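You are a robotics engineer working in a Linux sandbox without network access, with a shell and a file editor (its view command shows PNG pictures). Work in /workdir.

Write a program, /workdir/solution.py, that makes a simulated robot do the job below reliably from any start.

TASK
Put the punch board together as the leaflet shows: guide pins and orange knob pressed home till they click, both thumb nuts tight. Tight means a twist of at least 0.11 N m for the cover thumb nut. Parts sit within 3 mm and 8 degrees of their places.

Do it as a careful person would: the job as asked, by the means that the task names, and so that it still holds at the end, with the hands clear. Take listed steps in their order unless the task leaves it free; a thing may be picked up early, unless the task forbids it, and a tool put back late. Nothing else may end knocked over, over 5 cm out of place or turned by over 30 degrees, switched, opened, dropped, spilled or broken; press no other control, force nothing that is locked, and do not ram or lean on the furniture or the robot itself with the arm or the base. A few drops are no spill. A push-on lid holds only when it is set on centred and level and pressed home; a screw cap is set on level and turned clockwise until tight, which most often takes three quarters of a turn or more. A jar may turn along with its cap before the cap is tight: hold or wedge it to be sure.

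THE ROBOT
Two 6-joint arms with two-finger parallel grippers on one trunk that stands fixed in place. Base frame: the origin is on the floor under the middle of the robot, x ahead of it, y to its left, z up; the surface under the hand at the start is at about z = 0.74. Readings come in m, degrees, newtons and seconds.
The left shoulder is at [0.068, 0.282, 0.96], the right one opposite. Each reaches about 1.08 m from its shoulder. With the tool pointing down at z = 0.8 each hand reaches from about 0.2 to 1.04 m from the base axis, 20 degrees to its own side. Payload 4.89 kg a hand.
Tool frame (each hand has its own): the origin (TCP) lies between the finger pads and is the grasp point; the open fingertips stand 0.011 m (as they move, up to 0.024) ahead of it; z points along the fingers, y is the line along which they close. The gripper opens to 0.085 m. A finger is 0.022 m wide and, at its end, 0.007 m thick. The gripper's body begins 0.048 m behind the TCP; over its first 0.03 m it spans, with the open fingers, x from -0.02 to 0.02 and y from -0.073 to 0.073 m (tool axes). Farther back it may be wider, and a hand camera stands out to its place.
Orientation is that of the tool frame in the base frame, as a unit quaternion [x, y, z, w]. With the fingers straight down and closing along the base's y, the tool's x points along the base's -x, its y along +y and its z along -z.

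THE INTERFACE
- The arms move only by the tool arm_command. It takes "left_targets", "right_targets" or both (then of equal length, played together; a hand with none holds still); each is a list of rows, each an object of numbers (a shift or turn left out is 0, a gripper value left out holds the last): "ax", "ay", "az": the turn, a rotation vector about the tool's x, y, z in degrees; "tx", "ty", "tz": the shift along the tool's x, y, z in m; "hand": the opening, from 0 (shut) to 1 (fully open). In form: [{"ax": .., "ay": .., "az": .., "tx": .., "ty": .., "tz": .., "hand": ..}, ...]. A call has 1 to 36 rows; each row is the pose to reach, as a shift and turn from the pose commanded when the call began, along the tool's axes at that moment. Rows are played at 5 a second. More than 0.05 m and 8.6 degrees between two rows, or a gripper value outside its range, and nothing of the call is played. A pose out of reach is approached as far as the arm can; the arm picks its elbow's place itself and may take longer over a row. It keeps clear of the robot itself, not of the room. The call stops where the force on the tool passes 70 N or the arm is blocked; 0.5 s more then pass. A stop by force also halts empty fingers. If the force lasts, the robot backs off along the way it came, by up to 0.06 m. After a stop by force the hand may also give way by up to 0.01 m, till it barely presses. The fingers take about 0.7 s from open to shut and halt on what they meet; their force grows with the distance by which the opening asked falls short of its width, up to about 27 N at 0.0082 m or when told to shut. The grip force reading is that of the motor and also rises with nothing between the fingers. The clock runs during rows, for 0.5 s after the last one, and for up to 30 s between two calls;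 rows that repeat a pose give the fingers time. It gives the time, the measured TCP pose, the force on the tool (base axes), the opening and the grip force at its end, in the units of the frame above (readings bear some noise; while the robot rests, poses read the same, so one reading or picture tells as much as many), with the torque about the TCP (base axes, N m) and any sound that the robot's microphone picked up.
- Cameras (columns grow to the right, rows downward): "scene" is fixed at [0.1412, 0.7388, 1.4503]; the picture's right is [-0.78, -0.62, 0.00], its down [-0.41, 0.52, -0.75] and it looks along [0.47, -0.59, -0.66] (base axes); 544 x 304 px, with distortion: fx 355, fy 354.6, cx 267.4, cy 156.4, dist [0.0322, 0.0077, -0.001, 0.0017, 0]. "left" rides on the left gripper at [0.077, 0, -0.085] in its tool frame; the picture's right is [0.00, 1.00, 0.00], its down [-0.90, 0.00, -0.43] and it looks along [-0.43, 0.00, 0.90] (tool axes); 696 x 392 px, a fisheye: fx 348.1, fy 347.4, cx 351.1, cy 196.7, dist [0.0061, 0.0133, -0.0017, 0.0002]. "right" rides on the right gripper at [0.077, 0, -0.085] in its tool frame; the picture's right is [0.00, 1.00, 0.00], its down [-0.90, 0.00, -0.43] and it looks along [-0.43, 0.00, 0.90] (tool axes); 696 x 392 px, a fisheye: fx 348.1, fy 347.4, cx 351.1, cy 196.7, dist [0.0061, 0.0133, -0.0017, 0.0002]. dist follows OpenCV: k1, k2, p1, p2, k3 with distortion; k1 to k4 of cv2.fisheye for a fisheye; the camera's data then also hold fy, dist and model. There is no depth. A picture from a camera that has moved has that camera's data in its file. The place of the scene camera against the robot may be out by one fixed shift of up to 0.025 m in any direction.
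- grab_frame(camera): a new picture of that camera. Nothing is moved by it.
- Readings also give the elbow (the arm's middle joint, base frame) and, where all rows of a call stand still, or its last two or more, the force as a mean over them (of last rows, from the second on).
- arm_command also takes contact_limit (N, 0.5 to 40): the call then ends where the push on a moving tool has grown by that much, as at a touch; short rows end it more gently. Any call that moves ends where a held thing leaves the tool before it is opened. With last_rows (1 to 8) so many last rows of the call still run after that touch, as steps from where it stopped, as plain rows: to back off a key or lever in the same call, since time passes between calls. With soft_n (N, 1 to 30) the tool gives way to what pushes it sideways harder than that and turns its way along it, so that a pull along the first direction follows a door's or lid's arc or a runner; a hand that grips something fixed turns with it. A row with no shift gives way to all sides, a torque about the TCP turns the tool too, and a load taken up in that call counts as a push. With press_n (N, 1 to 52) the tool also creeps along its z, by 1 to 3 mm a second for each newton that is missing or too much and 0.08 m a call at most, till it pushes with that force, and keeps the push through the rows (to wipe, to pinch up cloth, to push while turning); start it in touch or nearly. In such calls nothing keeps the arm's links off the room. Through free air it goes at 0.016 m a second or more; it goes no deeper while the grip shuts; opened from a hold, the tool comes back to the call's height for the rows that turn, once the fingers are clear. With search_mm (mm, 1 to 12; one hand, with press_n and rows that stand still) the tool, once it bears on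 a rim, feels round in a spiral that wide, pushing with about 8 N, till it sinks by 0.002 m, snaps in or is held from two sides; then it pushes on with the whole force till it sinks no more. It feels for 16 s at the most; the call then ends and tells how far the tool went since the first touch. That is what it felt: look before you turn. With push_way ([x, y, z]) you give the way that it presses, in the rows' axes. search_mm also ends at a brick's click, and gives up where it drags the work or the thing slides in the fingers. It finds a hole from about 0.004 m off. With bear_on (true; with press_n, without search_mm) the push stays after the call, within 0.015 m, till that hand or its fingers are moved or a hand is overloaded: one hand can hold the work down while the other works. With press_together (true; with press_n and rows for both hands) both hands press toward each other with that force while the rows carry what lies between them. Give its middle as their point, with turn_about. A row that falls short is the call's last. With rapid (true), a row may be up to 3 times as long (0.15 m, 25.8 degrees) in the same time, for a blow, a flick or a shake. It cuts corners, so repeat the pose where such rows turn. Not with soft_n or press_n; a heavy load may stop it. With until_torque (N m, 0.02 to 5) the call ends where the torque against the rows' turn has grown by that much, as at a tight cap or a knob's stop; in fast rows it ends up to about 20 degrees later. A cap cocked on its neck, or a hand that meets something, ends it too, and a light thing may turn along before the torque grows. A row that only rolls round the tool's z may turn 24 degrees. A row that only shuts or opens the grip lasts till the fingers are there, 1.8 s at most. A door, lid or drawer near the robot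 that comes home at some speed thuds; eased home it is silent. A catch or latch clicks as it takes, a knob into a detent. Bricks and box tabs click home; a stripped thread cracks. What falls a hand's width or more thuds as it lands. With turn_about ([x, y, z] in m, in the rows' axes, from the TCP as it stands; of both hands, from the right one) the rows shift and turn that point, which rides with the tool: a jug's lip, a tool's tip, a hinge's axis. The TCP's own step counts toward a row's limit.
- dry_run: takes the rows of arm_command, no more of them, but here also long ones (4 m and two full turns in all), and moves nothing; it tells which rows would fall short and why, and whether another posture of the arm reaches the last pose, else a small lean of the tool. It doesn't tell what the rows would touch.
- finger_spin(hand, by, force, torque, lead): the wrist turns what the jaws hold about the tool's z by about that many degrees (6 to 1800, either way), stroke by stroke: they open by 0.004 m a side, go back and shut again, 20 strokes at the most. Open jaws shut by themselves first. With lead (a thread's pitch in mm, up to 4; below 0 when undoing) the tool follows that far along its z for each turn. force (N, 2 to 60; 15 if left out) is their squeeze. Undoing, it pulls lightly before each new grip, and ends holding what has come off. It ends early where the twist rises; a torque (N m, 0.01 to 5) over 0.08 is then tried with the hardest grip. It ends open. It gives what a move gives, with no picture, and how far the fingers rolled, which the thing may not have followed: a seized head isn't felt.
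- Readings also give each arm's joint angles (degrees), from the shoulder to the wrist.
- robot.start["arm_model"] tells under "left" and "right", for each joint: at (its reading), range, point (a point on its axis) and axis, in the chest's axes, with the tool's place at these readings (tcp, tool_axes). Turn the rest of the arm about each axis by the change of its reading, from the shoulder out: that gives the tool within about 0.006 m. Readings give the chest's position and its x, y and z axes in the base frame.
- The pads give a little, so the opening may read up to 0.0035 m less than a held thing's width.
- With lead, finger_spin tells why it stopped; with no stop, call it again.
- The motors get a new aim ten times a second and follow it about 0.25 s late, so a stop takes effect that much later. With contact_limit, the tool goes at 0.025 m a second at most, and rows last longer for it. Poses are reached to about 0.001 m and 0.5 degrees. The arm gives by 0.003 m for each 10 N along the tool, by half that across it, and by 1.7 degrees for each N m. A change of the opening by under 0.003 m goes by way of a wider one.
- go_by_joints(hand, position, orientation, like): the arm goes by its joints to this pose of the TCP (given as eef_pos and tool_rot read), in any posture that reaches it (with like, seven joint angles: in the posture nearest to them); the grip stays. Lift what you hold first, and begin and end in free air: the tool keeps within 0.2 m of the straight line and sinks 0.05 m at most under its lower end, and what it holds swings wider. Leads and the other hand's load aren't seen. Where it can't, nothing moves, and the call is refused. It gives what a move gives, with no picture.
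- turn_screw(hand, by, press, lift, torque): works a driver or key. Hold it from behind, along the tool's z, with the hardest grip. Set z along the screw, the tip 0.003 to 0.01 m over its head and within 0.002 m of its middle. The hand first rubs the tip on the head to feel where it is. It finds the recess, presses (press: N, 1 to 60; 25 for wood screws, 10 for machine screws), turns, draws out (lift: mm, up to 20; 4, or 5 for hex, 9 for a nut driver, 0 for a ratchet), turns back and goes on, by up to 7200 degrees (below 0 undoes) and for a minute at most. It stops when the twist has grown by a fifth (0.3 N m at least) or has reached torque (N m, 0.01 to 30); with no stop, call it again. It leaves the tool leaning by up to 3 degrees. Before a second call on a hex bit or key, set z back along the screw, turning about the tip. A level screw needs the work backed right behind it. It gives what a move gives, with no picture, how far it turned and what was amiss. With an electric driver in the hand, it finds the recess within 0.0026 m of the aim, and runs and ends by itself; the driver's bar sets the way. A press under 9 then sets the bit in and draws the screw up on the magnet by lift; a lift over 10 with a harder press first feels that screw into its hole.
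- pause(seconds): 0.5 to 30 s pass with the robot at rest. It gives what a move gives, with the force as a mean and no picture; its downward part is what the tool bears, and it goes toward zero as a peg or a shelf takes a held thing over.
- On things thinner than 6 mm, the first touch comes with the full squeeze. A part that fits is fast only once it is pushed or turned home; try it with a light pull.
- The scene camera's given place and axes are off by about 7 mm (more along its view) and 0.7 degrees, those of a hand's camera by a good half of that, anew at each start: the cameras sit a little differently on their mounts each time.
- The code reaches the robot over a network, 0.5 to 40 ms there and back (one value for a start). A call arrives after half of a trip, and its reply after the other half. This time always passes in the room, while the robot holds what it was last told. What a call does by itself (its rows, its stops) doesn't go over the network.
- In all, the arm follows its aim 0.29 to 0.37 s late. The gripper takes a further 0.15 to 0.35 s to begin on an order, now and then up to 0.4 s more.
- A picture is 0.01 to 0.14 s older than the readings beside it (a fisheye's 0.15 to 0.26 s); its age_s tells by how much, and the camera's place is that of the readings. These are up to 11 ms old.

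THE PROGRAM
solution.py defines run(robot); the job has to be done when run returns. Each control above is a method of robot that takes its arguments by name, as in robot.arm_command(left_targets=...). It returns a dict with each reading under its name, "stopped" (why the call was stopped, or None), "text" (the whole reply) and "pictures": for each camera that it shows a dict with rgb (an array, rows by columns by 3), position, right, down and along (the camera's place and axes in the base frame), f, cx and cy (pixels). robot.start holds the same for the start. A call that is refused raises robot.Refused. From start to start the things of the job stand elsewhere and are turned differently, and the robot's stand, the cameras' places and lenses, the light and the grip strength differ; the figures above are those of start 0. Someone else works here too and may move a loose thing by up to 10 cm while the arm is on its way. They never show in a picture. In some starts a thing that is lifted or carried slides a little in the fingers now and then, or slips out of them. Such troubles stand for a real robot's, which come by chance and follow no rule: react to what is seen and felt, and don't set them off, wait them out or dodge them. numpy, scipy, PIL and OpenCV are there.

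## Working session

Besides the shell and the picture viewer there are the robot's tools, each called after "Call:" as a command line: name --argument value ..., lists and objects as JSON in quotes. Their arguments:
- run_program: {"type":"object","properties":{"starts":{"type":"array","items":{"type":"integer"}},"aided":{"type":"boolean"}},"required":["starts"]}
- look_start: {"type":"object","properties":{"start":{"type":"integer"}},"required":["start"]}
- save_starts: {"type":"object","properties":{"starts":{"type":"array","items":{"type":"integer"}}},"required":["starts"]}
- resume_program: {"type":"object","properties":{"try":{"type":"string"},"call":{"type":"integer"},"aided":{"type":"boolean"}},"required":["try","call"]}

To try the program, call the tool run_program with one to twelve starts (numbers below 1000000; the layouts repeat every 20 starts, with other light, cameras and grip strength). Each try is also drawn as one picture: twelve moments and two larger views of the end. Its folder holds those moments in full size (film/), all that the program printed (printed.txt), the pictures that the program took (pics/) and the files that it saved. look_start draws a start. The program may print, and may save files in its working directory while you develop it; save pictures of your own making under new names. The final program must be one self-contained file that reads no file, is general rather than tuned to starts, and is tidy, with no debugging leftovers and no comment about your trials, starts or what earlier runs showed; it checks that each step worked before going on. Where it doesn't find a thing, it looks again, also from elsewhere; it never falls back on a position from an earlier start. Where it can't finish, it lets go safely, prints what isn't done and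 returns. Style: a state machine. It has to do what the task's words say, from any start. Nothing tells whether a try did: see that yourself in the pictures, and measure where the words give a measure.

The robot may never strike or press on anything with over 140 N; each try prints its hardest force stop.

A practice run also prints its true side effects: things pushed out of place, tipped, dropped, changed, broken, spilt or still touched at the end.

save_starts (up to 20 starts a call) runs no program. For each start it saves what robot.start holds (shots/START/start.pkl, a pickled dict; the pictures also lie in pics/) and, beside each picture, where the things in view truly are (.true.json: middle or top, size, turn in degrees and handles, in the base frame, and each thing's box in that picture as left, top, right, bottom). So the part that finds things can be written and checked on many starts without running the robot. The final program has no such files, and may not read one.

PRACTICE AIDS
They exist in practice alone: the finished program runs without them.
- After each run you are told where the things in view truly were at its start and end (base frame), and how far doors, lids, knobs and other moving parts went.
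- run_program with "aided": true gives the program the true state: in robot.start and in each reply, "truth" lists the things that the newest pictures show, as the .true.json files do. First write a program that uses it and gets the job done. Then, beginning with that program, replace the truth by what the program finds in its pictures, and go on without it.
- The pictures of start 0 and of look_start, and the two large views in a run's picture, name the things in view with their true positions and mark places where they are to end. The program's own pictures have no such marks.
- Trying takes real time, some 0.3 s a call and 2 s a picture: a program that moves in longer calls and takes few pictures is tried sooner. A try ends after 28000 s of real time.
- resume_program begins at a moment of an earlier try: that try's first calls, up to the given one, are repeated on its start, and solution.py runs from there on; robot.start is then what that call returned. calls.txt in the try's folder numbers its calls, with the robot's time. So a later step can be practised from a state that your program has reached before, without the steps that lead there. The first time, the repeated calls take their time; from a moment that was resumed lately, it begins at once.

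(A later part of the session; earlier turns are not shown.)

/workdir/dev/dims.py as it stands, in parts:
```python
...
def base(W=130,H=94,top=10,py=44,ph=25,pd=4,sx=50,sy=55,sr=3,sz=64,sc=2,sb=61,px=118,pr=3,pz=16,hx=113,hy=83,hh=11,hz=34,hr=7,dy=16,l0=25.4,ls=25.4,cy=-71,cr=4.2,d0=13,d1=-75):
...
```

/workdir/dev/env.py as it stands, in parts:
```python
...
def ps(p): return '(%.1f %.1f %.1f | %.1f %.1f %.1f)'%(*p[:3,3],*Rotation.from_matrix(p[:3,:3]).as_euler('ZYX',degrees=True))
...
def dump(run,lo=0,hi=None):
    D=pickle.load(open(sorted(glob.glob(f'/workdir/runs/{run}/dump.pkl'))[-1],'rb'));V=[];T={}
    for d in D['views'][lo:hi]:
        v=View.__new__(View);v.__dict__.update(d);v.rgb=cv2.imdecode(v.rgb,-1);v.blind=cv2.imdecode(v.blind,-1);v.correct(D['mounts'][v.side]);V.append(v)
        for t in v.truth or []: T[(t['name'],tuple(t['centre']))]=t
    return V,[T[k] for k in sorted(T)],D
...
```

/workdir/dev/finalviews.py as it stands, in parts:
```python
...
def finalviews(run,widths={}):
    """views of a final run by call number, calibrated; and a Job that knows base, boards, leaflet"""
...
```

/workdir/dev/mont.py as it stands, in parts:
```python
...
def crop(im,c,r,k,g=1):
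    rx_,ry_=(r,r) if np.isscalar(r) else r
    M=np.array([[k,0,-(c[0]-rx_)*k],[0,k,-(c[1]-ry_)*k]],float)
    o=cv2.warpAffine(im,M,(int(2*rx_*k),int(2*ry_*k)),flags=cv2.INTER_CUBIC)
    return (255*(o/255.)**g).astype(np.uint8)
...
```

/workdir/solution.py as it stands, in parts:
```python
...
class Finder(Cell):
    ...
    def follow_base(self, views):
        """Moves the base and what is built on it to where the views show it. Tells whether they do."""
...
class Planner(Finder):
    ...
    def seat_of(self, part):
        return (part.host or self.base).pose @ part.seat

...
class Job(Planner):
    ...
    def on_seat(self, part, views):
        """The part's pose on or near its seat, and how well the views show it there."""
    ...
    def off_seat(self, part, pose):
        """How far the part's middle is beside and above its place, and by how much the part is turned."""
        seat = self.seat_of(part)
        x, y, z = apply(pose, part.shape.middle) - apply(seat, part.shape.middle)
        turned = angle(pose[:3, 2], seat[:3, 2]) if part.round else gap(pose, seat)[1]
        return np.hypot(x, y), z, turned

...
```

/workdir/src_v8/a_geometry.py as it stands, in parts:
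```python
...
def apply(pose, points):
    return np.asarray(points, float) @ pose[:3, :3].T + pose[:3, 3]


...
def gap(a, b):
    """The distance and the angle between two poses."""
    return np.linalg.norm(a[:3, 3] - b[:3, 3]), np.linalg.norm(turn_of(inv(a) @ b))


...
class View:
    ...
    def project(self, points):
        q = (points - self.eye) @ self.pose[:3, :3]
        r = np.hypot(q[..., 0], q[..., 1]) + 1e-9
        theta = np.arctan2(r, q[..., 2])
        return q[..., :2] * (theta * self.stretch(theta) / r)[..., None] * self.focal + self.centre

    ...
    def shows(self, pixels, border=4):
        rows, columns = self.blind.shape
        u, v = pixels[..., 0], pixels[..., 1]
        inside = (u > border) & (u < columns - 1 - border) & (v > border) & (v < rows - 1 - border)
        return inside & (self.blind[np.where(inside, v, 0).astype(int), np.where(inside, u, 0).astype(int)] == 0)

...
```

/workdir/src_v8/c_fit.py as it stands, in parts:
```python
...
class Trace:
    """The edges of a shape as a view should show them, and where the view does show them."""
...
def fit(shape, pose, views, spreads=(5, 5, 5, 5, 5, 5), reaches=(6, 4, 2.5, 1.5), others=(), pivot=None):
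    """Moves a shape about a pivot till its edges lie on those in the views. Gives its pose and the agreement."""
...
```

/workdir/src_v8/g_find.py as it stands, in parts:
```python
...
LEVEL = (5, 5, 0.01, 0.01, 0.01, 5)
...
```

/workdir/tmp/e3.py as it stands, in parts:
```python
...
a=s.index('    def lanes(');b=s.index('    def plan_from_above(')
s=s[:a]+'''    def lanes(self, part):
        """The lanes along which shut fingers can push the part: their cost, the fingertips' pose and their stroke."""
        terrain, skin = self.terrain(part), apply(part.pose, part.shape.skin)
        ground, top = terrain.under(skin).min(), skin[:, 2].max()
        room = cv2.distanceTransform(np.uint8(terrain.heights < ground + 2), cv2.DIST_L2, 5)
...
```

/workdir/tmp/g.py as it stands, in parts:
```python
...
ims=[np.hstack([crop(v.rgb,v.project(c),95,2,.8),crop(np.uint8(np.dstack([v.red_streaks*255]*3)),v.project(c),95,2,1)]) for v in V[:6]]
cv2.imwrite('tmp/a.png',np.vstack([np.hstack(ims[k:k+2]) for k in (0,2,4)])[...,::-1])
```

View /workdir/runs/033_start182/film.png

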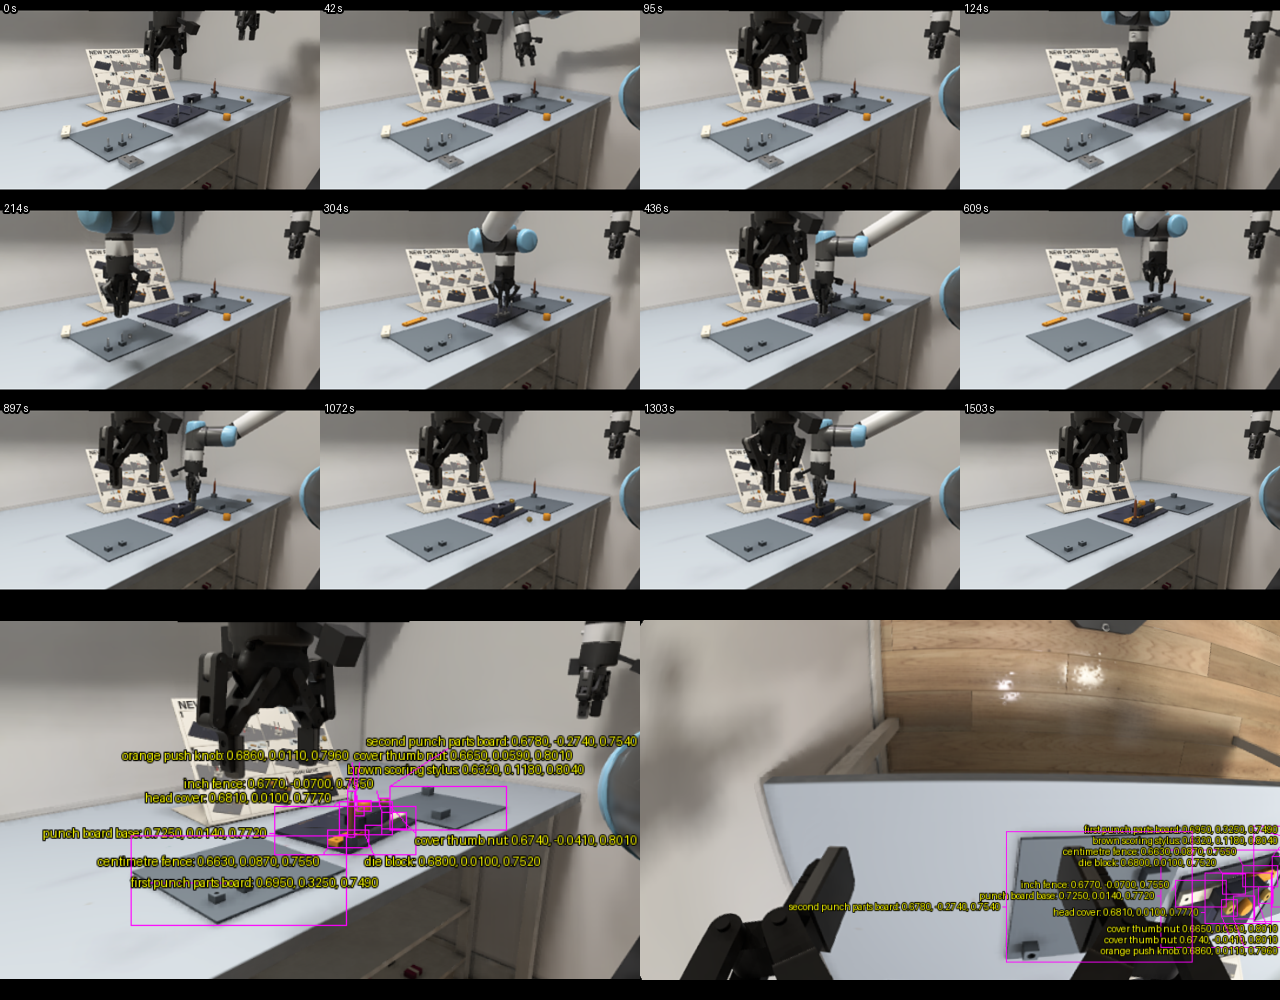

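View /workdir/tmp/ends.png

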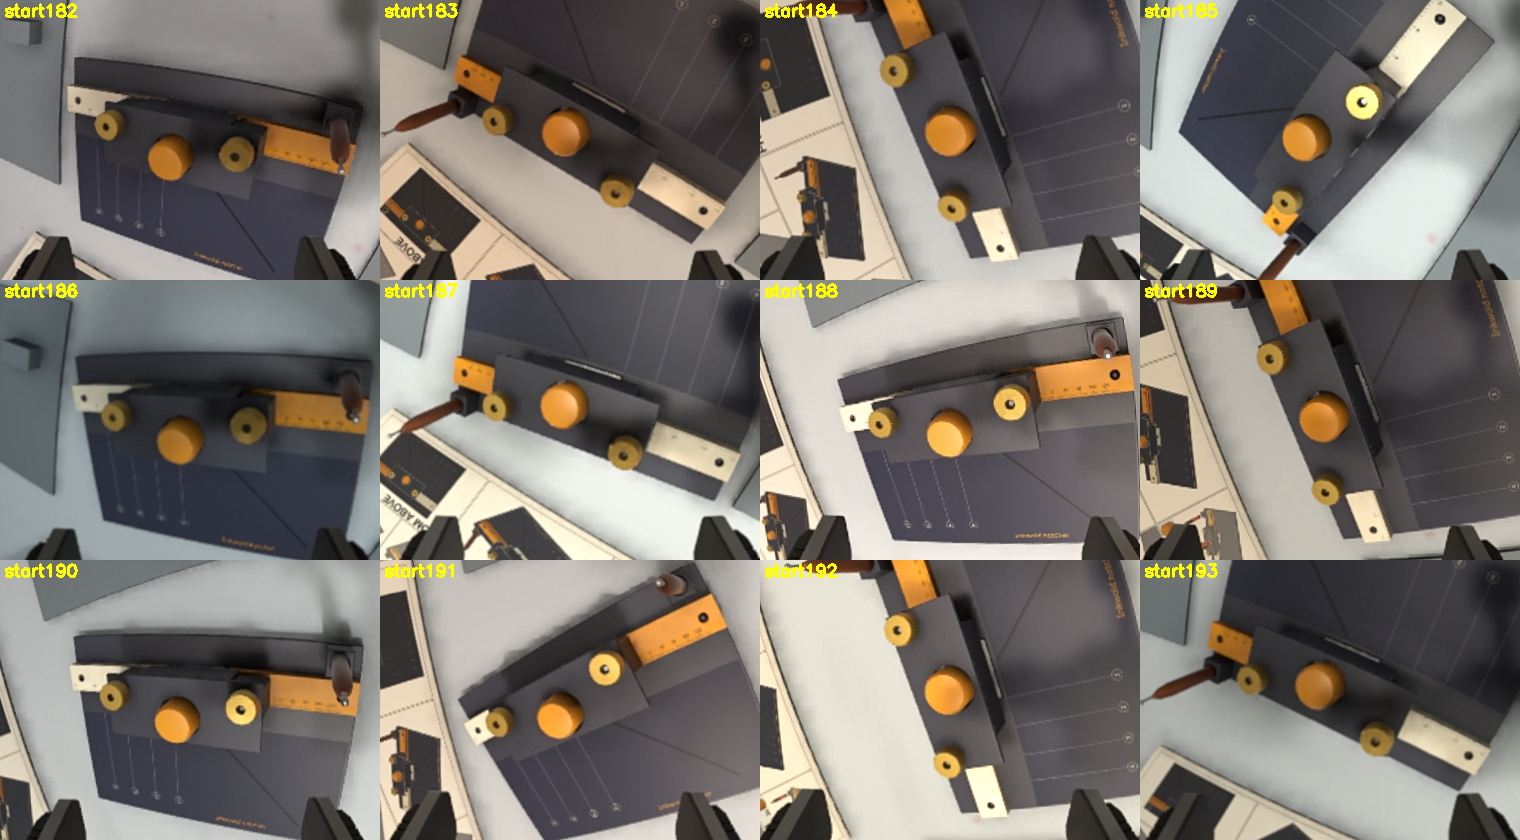

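```bash
cd /workdir && cat dev/finalviews.py; ls runs/033_start186/pics | tail -30; grep -n -E "finger_spin" runs/033_start186/calls.txt; for d in runs/033*; do echo $d $(grep -c finger_spin $d/calls.txt) $(grep -c grab_frame $d/calls.txt) $(ls $d/pics/*.png | wc -l); done
```

```text
exec(open('/workdir/dev/env.py').read());cv2.setNumThreads(1)
def finalviews(run,widths={}):
    """views of a final run by call number, calibrated; and a Job that knows base, boards, leaflet"""
    d='/workdir/runs/'+run;P=sorted(glob.glob(d+'/pics/*.png'),key=lambda p:int(p.split('/')[-1].split('_')[0]))[3:]
    C=[int(l.split()[0]) for l in open(d+'/calls.txt') if 'grab_frame' in l];V={}
    for c,p in zip(C,P):
        j=json.load(open(p[:-3]+'json'));j['rgb']=cv2.imread(p)[...,::-1].copy();cam=shift(*np.array(j['position'])*1000)
        cam[:3,:3]=Rotation.from_matrix(np.array([j['right'],j['down'],j['along']]).T).as_matrix()
        v=View(j,cam);v.tool=cam@inv(CAMERA);v.side='left' if 'left' in p else 'right';v.n=c;V[c]=v
    J=Job(Fake(int(run.split('start')[1])));L=list(V.values())
    for v in L[:34]: v.mask(hand_shape(85,False),v.tool,35)
    J.base.pose=J.guess_base(L[:18])[0]
    for arm in reversed(J.arms):
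        sh=[v for v in L[:34] if v.side==arm.side and Trace(v,J.base.shape,J.base.pose).share>.5]
        J.base.pose,arm.mount,sc=calibrate(J.base.shape,J.base.pose,sh,arm.mount)
        for v in L:
            if v.side==arm.side: v.correct(arm.mount);v.blind[:]=0;v.mask(hand_shape(widths.get(v.n,85),False),v.tool,5)
    J.find_leaflet(L[:34]);J.find_boards(L[:34]);return J,V
471_right.json
471_right.png
473_right.json
473_right.png
478_right.json
478_right.png
485_right.json
485_right.png
487_right.json
487_right.png
489_right.json
489_right.png
491_right.json
491_right.png
494_right.json
494_right.png
502_right.json
502_right.png
510_right.json
510_right.png
512_right.json
512_right.png
515_left.json
515_left.png
517_left.json
517_left.png
519_left.json
519_left.png
521_left.json
521_left.png
340:340 794.5 s finger_spin
342:342 857.0 s finger_spin
344:344 893.5 s finger_spin
366:366 998.0 s finger_spin
368:368 1060.1 s finger_spin
370:370 1094.1 s finger_spin
runs/033_start182 6 166 169
runs/033_start183 6 139 142
runs/033_start184 6 129 132
runs/033_start185 6 139 142
runs/033_start186 6 138 141
runs/033_start187 6 144 147
runs/033_start188 6 204 207
runs/033_start189 6 143 146
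runs/033_start190 6 143 146
runs/033_start191 6 131 134
runs/033_start192 6 198 201
runs/033_start193 6 141 144
```

```bash
cd /workdir && cat > tmp/meas033.py <<'E'
exec(open('/workdir/dev/finalviews.py').read())
from multiprocessing import Pool
def one(run):
    J,V=finalviews(run);L=list(V.values())[-6:]
    J.follow_base(L)
    for p in J.parts: p.pose=J.seat_of(p);p.done=True
    J.follow_base(L);J.follow_base(L);out=[]
    for p in J.parts:
        if isinstance(p,(Fence,Cover,Nut,Knob,Stylus)):
            pose,sc=J.on_seat(p,L);p.pose=pose;b,z,t=J.off_seat(p,pose)
            out.append('%s %.1f/%.1f/%.1f°'%(p.name.split()[-1],b,z,t))
    return run+' '+' | '.join(out)
with Pool(2) as P:
    for l in P.imap(one,[d.split('/')[1] for d in sorted(glob.glob('runs/033*'))]): print(l,flush=True)
E
python3 tmp/meas033.py; md5sum solution.py solution_033.py runs/033_start193/solution.py
```

```text
033_start182 fence 0.3/0.7/0.6° | fence 0.3/0.9/0.6° | cover 0.7/0.9/0.7° | nut 0.1/0.6/2.5° | nut 0.4/0.8/3.0° | knob 1.7/0.0/2.6° | stylus 0.7/1.1/0.3°
033_start183 fence 0.8/-0.1/0.6° | fence 0.6/1.8/2.0° | cover 1.4/1.1/0.8° | nut 0.5/0.4/1.7° | nut 0.3/0.9/2.0° | knob 1.1/-0.2/5.8° | stylus 1.2/0.3/0.1°
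033_start184 fence 0.6/-0.1/0.6° | fence 0.6/0.8/0.6° | cover 0.7/0.0/0.5° | nut 0.3/1.0/0.6° | nut 0.4/1.5/2.7° | knob 2.1/0.5/4.4° | stylus 0.8/0.8/0.1°
033_start185 fence 0.7/-0.7/0.7° | fence 0.3/1.6/0.6° | cover 0.7/0.1/0.3° | nut 0.1/0.7/2.9° | nut 0.4/1.3/2.9° | knob 1.6/-0.5/4.3° | stylus 0.6/1.0/0.1°
033_start186 fence 0.8/0.5/0.8° | fence 0.3/-0.3/1.6° | cover 1.6/-0.1/1.1° | nut 0.5/0.5/1.8° | nut 0.4/0.4/3.1° | knob 1.9/-0.9/4.4° | stylus 0.1/0.3/0.5°
033_start187 fence 1.1/-0.5/1.1° | fence 1.3/-2.4/3.2° | cover 1.2/-0.1/1.0° | nut 0.2/0.5/2.2° | nut 0.2/0.8/2.6° | knob 1.1/-0.2/4.3° | stylus 0.7/0.2/0.2°
033_start188 fence 1.0/1.0/0.5° | fence 0.9/0.9/1.5° | cover 1.2/0.7/0.6° | nut 0.5/1.1/0.6° | nut 0.4/1.3/3.1° | knob 1.4/0.6/4.1° | stylus 0.4/0.7/0.4°
033_start189 fence 1.1/0.7/0.2° | fence 1.0/1.3/0.8° | cover 1.3/0.5/0.7° | nut 0.4/1.2/2.1° | nut 0.4/1.5/1.4° | knob 1.5/0.8/3.3° | stylus 0.7/1.1/0.0°
033_start190 fence 0.4/1.2/0.3° | fence 0.8/0.8/1.6° | cover 0.4/0.9/2.0° | nut 0.3/1.0/0.8° | nut 0.2/1.0/2.4° | knob 1.5/0.5/4.5° | stylus 0.3/0.8/0.1°
033_start191 fence 0.6/0.8/0.2° | fence 0.1/0.8/0.9° | cover 1.2/0.5/0.3° | nut 0.2/0.9/0.6° | nut 0.3/0.9/2.5° | knob 1.5/0.3/3.6° | stylus 0.8/0.4/0.1°
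033_start192 fence 0.4/0.3/1.2° | fence 0.7/0.8/0.5° | cover 0.7/0.4/0.4° | nut 0.3/1.1/2.2° | nut 0.3/1.6/1.9° | knob 1.9/0.4/3.5° | stylus 1.1/0.4/0.1°
033_start193 fence 1.1/-0.3/0.7° | fence 0.4/1.0/0.7° | cover 1.6/0.2/0.4° | nut 0.2/0.6/2.8° | nut 0.1/0.5/0.7° | knob 1.4/0.2/1.9° | stylus 0.7/0.2/0.5°
85ba764d3d3b832eae7a9f1d69f7ef48  solution.py
85ba764d3d3b832eae7a9f1d69f7ef48  solution_033.py
85ba764d3d3b832eae7a9f1d69f7ef48  runs/033_start193/solution.py
```

```bash
cd /workdir && cat > tmp/b188.py <<'E'
exec(open('/workdir/dev/finalviews.py').read())
run=sys.argv[1]
J,V=finalviews(run);T={int(l.split()[0]):float(l.split()[1]) for l in open(f'runs/{run}/calls.txt')}
last=None
for c,v in V.items():
    s=''
    if Trace(v,J.base.shape,J.base.pose).share>.3:
        pose,sc=fit(J.base.shape,J.base.pose,[v],LEVEL)
        if sc>.45:
            J.base.pose=pose
            if last is None or gap(pose,last)[0]>1.3: s='BASE '+ps(pose)+' %.2f'%sc;last=pose
    if c>75 or s: print(c,T[c],v.side[0],v.tool[:3,3].round(),s,end='\n' if s else '; ')
pickle.dump(V,open('tmp/v.pkl','wb'))
E
python3 tmp/b188.py 033_start188
```

```text
5 8.2 l [761. 491. 933.] BASE (776.1 9.6 740.0 | 179.0 -0.0 -0.0) 0.79
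28 38.6 r [ 886. -281.  936.] BASE (777.4 9.2 740.0 | 178.9 -0.0 -0.0) 0.84
30 40.9 r [ 761. -280.  936.] BASE (776.3 8.4 740.0 | 178.9 -0.0 -0.0) 0.86
79 172.2 r [682. 170. 788.] ; 82 176.1 r [682. 170. 771.] ; 86 185.6 r [776. -47. 811.] ; 94 199.5 r [810. -61. 859.] ; 96 202.4 r [772.   9. 860.] ; 99 210.6 l [757. 349. 850.] ; 101 213.4 l [761. 417. 850.] BASE (775.6 10.2 740.0 | 179.0 0.0 -0.0) 0.75
104 218.6 l [737. 384. 815.] ; 110 234.4 l [789. -46. 820.] ; 121 253.9 l [775. -81. 865.] BASE (776.1 8.9 740.0 | 179.0 0.0 -0.0) 0.83
123 256.8 l [817. -14. 866.] ; 125 261.1 l [759. 400. 849.] ; 127 263.9 l [759. 470. 850.] ; 130 269.2 l [738. 434. 814.] ; 137 286.1 l [763. -47. 820.] ; 148 305.4 l [761. -80. 865.] ; 150 308.3 l [805. -14. 865.] ; 152 312.7 l [662. 307. 824.] ; 154 315.6 l [671. 372. 825.] ; 156 321.4 l [682. 355. 825.] ; 158 324.4 l [620. 375. 825.] ; 161 335.4 l [643. 345. 784.] ; 168 350.9 l [789. -46. 825.] ; 176 367.5 l [775. -81. 865.] ; 178 370.4 l [818. -14. 865.] ; 180 375.4 l [610. 491. 935.] ; 182 377.6 l [760. 491. 934.] ; 184 379.9 l [886. 490. 935.] ; 186 382.4 l [887. 280. 934.] ; 188 384.7 l [761. 281. 934.] ; 190 387.0 l [610. 281. 934.] ; 192 389.4 l [610.  81. 934.] ; 194 391.7 l [760.  80. 933.] ; 196 394.0 l [886.  81. 934.] ; 199 401.0 r [ 610. -490.  936.] ; 201 403.2 r [ 760. -491.  936.] ; 203 405.5 r [ 886. -491.  937.] ; 205 408.2 r [ 886. -280.  937.] ; 207 410.5 r [ 762. -281.  935.] ; 209 412.7 r [ 610. -280.  936.] ; 211 415.2 r [609. -81. 935.] BASE (776.4 7.5 740.0 | 178.9 0.0 -0.0) 0.85
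213 417.5 r [761. -81. 936.] ; 215 420.0 r [886. -80. 937.] BASE (777.5 8.5 740.0 | 179.0 0.0 -0.0) 0.91
218 456.9 l [570. 591. 934.] ; 220 459.2 l [720. 590. 934.] ; 222 461.4 l [886. 591. 933.] ; 224 464.1 l [886. 381. 934.] ; 226 466.4 l [720. 381. 934.] BASE (776.0 8.6 740.0 | 179.0 0.0 -0.0) 0.81
228 468.7 l [570. 380. 933.] ; 230 471.1 l [571. 181. 933.] ; 232 473.4 l [721. 181. 934.] ; 234 475.7 l [885. 181. 934.] ; 237 482.4 r [ 571. -591.  936.] ; 239 484.7 r [ 721. -590.  937.] ; 241 487.0 r [ 885. -591.  936.] ; 243 489.7 r [ 886. -381.  936.] ; 245 492.0 r [ 722. -381.  935.] ; 247 494.2 r [ 571. -381.  936.] ; 249 496.7 r [ 570. -181.  935.] ; 251 499.0 r [ 720. -181.  935.] ; 253 501.3 r [ 885. -180.  936.] ; 256 539.6 l [820. 175. 824.] ; 258 542.5 l [796. 235. 825.] ; 260 549.2 l [766. 163. 824.] ; 262 552.1 l [826. 187. 824.] ; 265 566.6 l [784. 185. 773.] ; 271 577.9 l [755. -30. 830.] ; 279 594.4 l [762. -81. 865.] ; 281 597.3 l [805. -15. 865.] ; 284 605.6 r [ 637. -449.  844.] BASE (778.1 9.8 740.0 | 178.9 0.0 -0.0) 0.81
286 608.5 r [ 635. -376.  844.] ; 289 614.2 r [ 602. -415.  803.] ; 292 619.3 r [ 603. -416.  767.] ; 296 630.3 r [776. -42. 835.] BASE (776.4 7.6 740.0 | 178.9 0.0 -0.0) 0.61
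300 637.9 r [776. -42. 795.] ; 304 656.9 r [769. -50. 795.] ; 311 669.2 r [809. -62. 870.] ; 313 672.1 r [772.   7. 869.] ; 315 677.9 r [788. -21. 877.] ; 317 680.4 r [731. -36. 870.] ; 319 685.5 r [785. -34. 865.] ; 321 687.4 r [829.  25. 866.] ; 323 689.5 r [740.  39. 866.] ; 325 691.5 r [703. -54. 865.] ; 327 693.6 r [ 780. -120.  866.] ; 329 695.7 r [865. -66. 866.] ; 331 721.9 r [802. -48. 869.] ; 333 724.6 r [742. -15. 865.] ; 335 729.7 r [773. -88. 865.] ; 337 732.4 r [792. -24. 869.] ; 339 737.4 r [758. -84. 870.] ; 341 739.9 r [793. -35. 876.] ; 343 745.4 r [807. -48. 874.] ; 345 748.1 r [742. -12. 870.] ; 347 752.2 r [783. -41. 866.] ; 349 754.3 r [767.  43. 865.] ; 351 756.7 r [698. -28. 865.] ; 353 758.8 r [ 746. -119.  865.] ; 355 760.9 r [ 844. -102.  865.] ; 357 763.0 r [845.  -8. 866.] ; 359 783.5 r [753. -84. 865.] ; 361 786.0 r [793. -48. 872.] ; 363 791.3 r [809. -61. 865.] ; 365 794.2 r [759.  -6. 865.] ; 368 800.9 r [770. -44. 823.] ; 371 805.7 r [771. -45. 794.] ; 375 810.4 r [774. -47. 837.] ; 378 814.8 r [774. -47. 809.] ; 382 826.3 r [771. -46. 797.] ; 389 838.3 r [806. -70. 870.] ; 391 841.2 r [769.  -0. 870.] ; 394 850.9 l [945. 226. 851.] ; 396 853.8 l [959. 309. 852.] BASE (773.4 3.3 740.0 | 178.6 0.0 -0.0) 0.73
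398 858.7 l [946. 275. 860.] ; 400 860.7 l [914. 297. 851.] ; 403 873.9 l [945. 274. 788.] ; 406 878.0 l [945. 273. 770.] ; 410 883.3 l [865. 266. 787.] ; 417 894.8 l [893. 240. 857.] ; 419 897.5 l [864. 311. 854.] ; 422 903.0 l [868. 267. 787.] ; 425 906.7 l [869. 267. 772.] ; 429 916.5 l [853. -56. 841.] BASE (773.0 1.6 740.0 | 178.5 0.0 -0.0) 0.61
437 940.0 l [796. -84. 861.] ; 439 942.9 l [838. -16. 861.] ; 441 946.8 l [822. 338. 854.] ; 443 949.7 l [826. 421. 854.] ; 446 955.9 l [807. 376. 787.] ; 449 959.8 l [806. 375. 771.] ; 454 972.1 l [688. -51. 840.] ; 462 992.3 l [724. -87. 859.] ; 464 995.2 l [770. -22. 859.] ; 467 1004.2 r [ 889. -231.  876.] ; 469 1007.1 r [ 865. -143.  876.] BASE (774.1 0.9 740.0 | 178.4 0.0 -0.0) 0.70
472 1016.5 r [ 866. -191.  811.] ; 475 1021.4 r [ 866. -191.  779.] ; 479 1030.0 r [773. -45. 860.] ; 488 1051.8 r [806. -67. 872.] ; 490 1054.7 r [769.   2. 872.] ; 492 1059.2 r [ 963. -323.  833.] BASE (774.7 2.1 740.0 | 178.4 0.0 -0.0) 0.52
494 1062.0 r [ 953. -257.  833.] ; 497 1067.3 r [ 946. -292.  786.] ; 503 1080.2 r [822. -55. 843.] ; 514 1252.8 r [830. -75. 884.] BASE (773.0 2.0 740.0 | 178.6 0.0 -0.0) 0.67
516 1255.7 r [795.  -5. 884.] ; 518 1262.3 r [ 883. -508.  832.] BASE (774.7 1.8 740.0 | 178.2 0.0 -0.0) 0.61
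520 1267.2 r [ 798. -422.  844.] ; 523 1274.9 r [ 863. -472.  787.] ; 530 1292.2 r [722. -52. 844.] BASE (773.2 1.1 740.0 | 178.5 0.0 -0.0) 0.64
541 1465.4 r [781. -72. 884.] ; 543 1468.3 r [743.  -2. 884.] ; 545 1473.4 r [ 811. -367.  860.] ; 547 1478.3 r [ 890. -271.  846.] ; 550 1486.6 r [ 874. -309.  805.] ; 556 1499.7 r [774. -37. 844.] ; 568 1520.2 r [773. -37. 821.] ; 575 1531.1 r [805. -65. 881.] ; 577 1534.0 r [768.   4. 881.] ; 579 1540.1 r [ 897. -422.  903.] BASE (774.6 3.5 740.0 | 178.5 0.0 -0.0) 0.57
581 1542.9 r [ 894. -338.  902.] ; 584 1547.8 r [ 881. -380.  883.] ; 590 1565.7 r [659. -78. 857.] BASE (773.4 1.5 740.0 | 178.5 0.0 -0.0) 0.48
598 1580.8 r [750. -86. 885.] ; 600 1583.8 r [712. -17. 886.] ; 602 1587.4 r [ 749. -110.  930.] ; 604 1590.1 r [756.  -2. 937.] ; 606 1594.6 r [802. -88. 936.] ; 608 1597.3 r [709. -34. 931.] ; 
```

View /workdir/runs/033_start188/film.png

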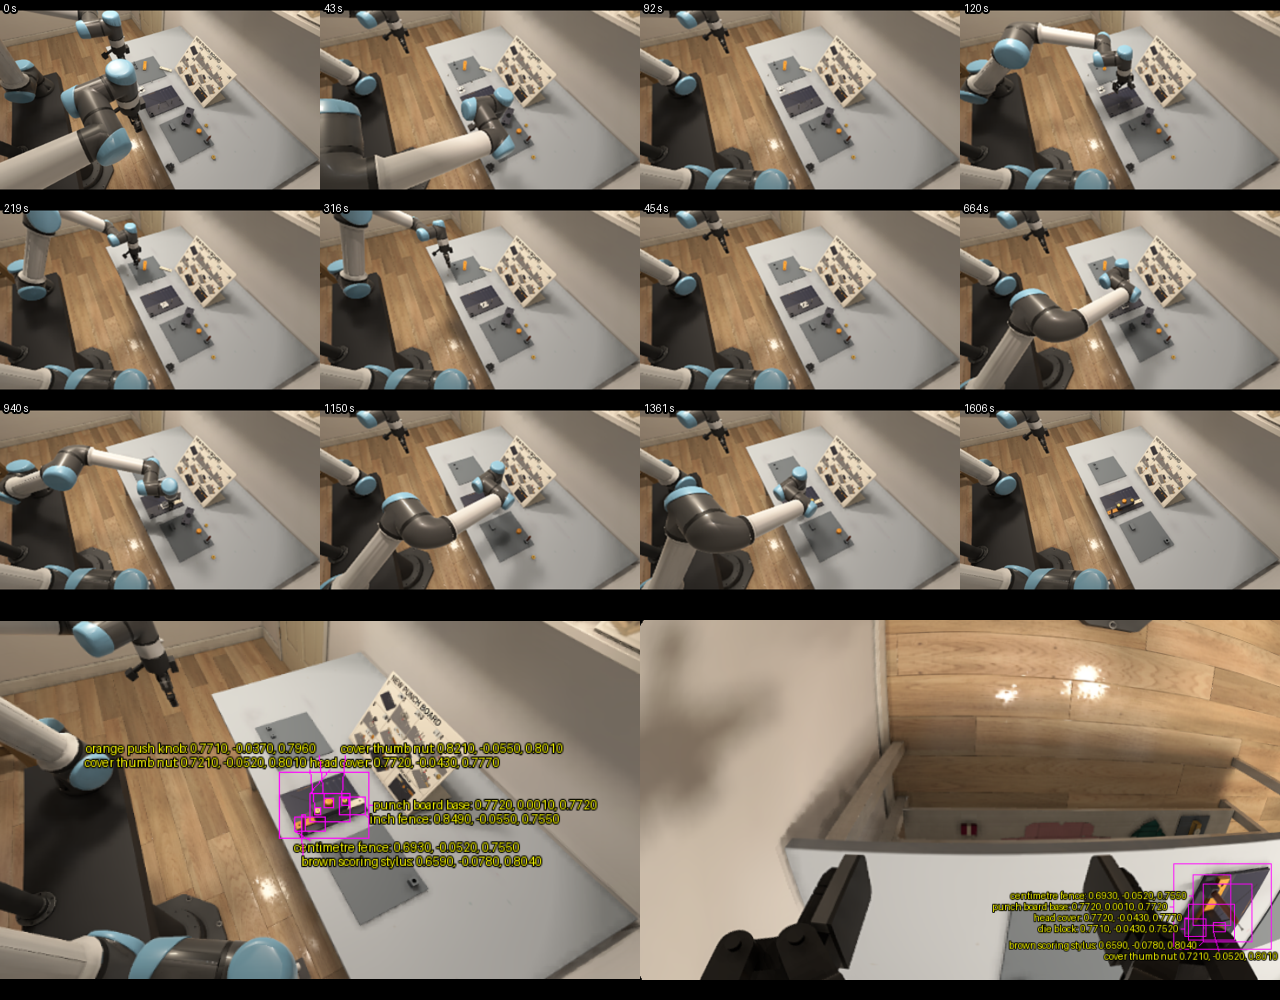

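```bash
cd /workdir && cat > tmp/spr.py <<'E'
exec(open('/workdir/dev/finalviews.py').read())
from multiprocessing import Pool
def one(run):
    J,V=finalviews(run);L=list(V.values());die=J.parts[0];rows=[]
    for v in L[36:]:
        die.pose=J.seat_of(die);c=apply(die.pose,(0,11,22));px=v.project(c)
        if v.shows(px,40) and np.linalg.norm(v.eye-c)<235:
            r=30*350/np.linalg.norm(v.eye-c)*1.3;im=np.ascontiguousarray(cv2.resize(crop(v.rgb,px,r,2,.7),(150,150)));cv2.putText(im,str(v.n),(2,12),0,.45,(255,255,0),1);rows.append(im)
    return rows
with Pool(2) as P: R=P.map(one,['033_start188','033_start192'])
ims=[]
for r in R:
    r=r[:50]
    while len(r)%10: r.append(0*r[0])
    ims+=r
cv2.imwrite('tmp/a.png',np.vstack([np.hstack(ims[i:i+10]) for i in range(0,len(ims),10)])[...,::-1])
E
python3 tmp/spr.py
```

```text
(no output)
```

View /workdir/tmp/a.png

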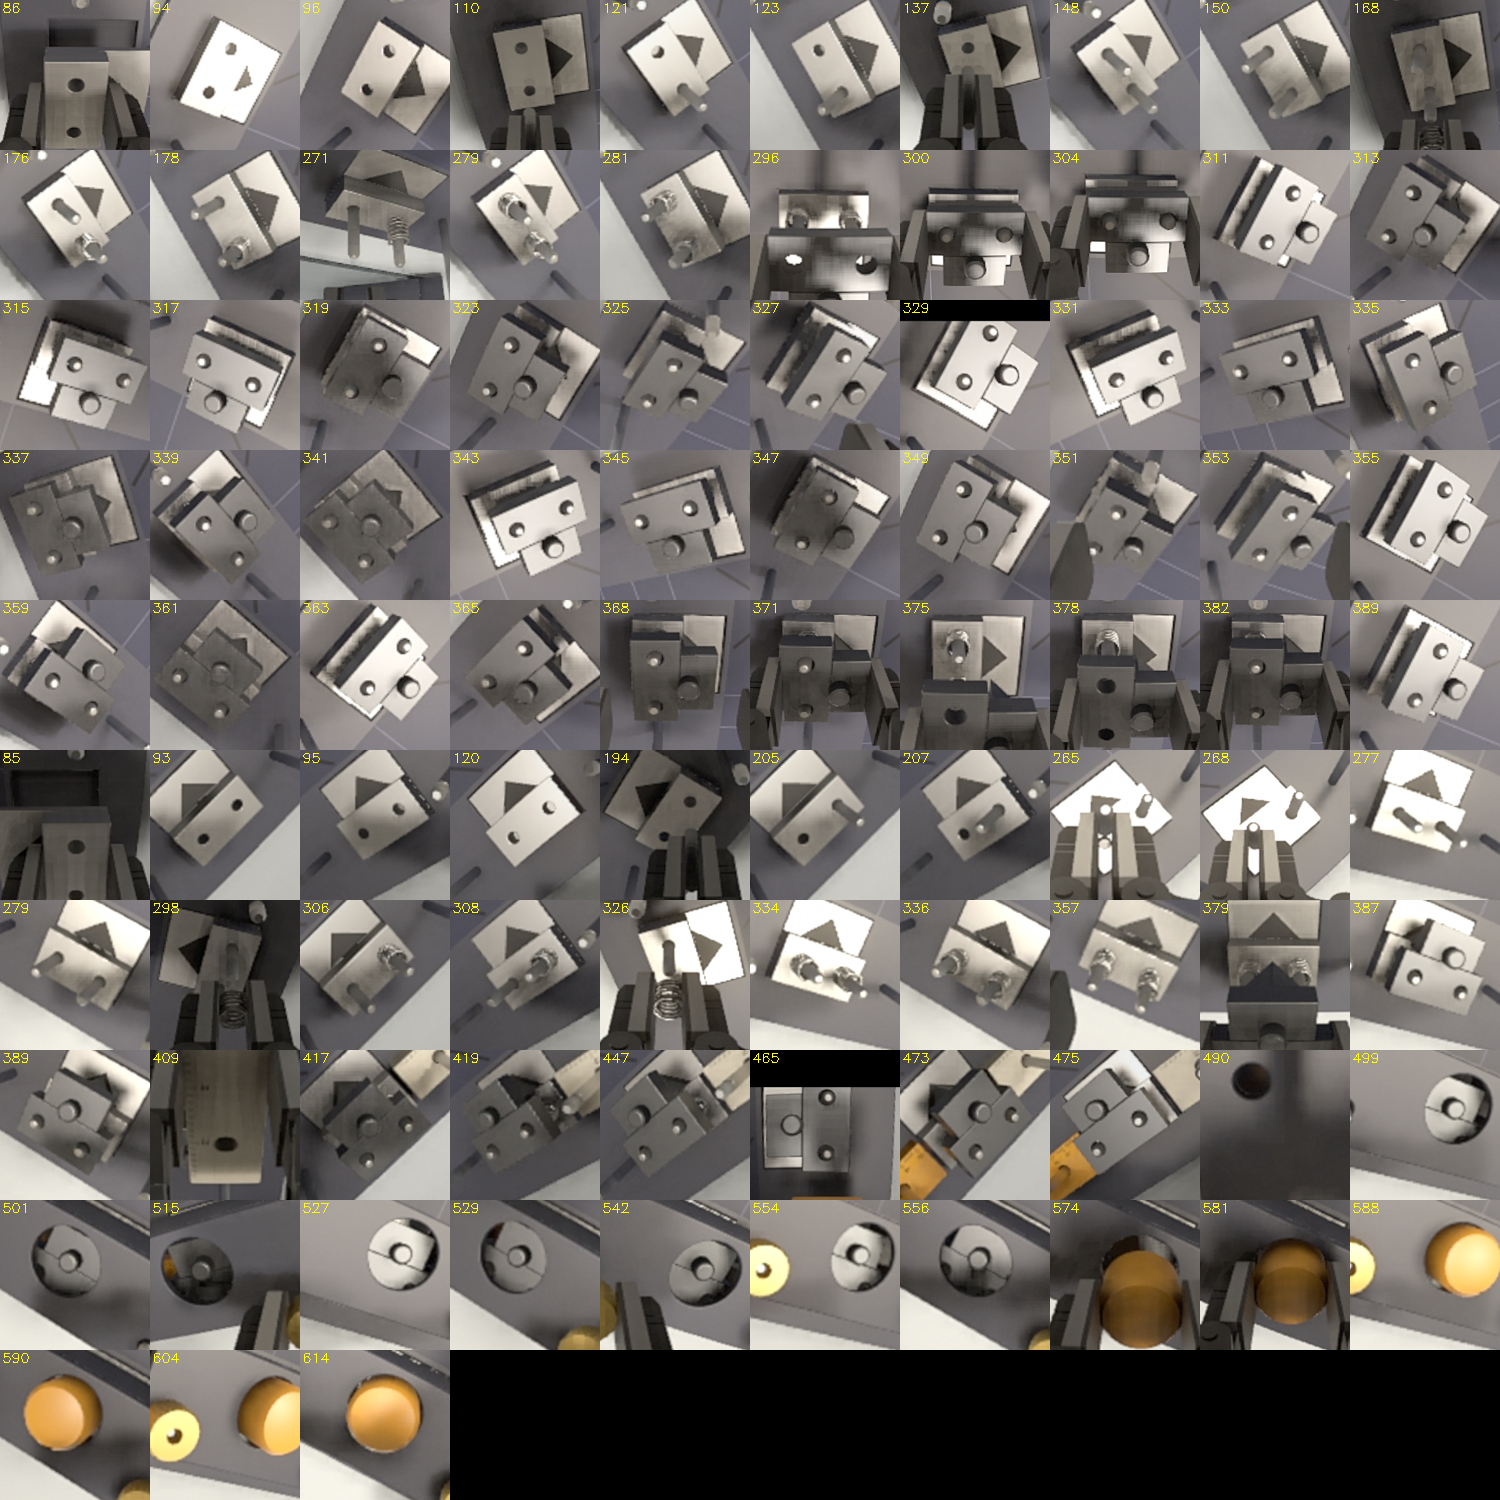

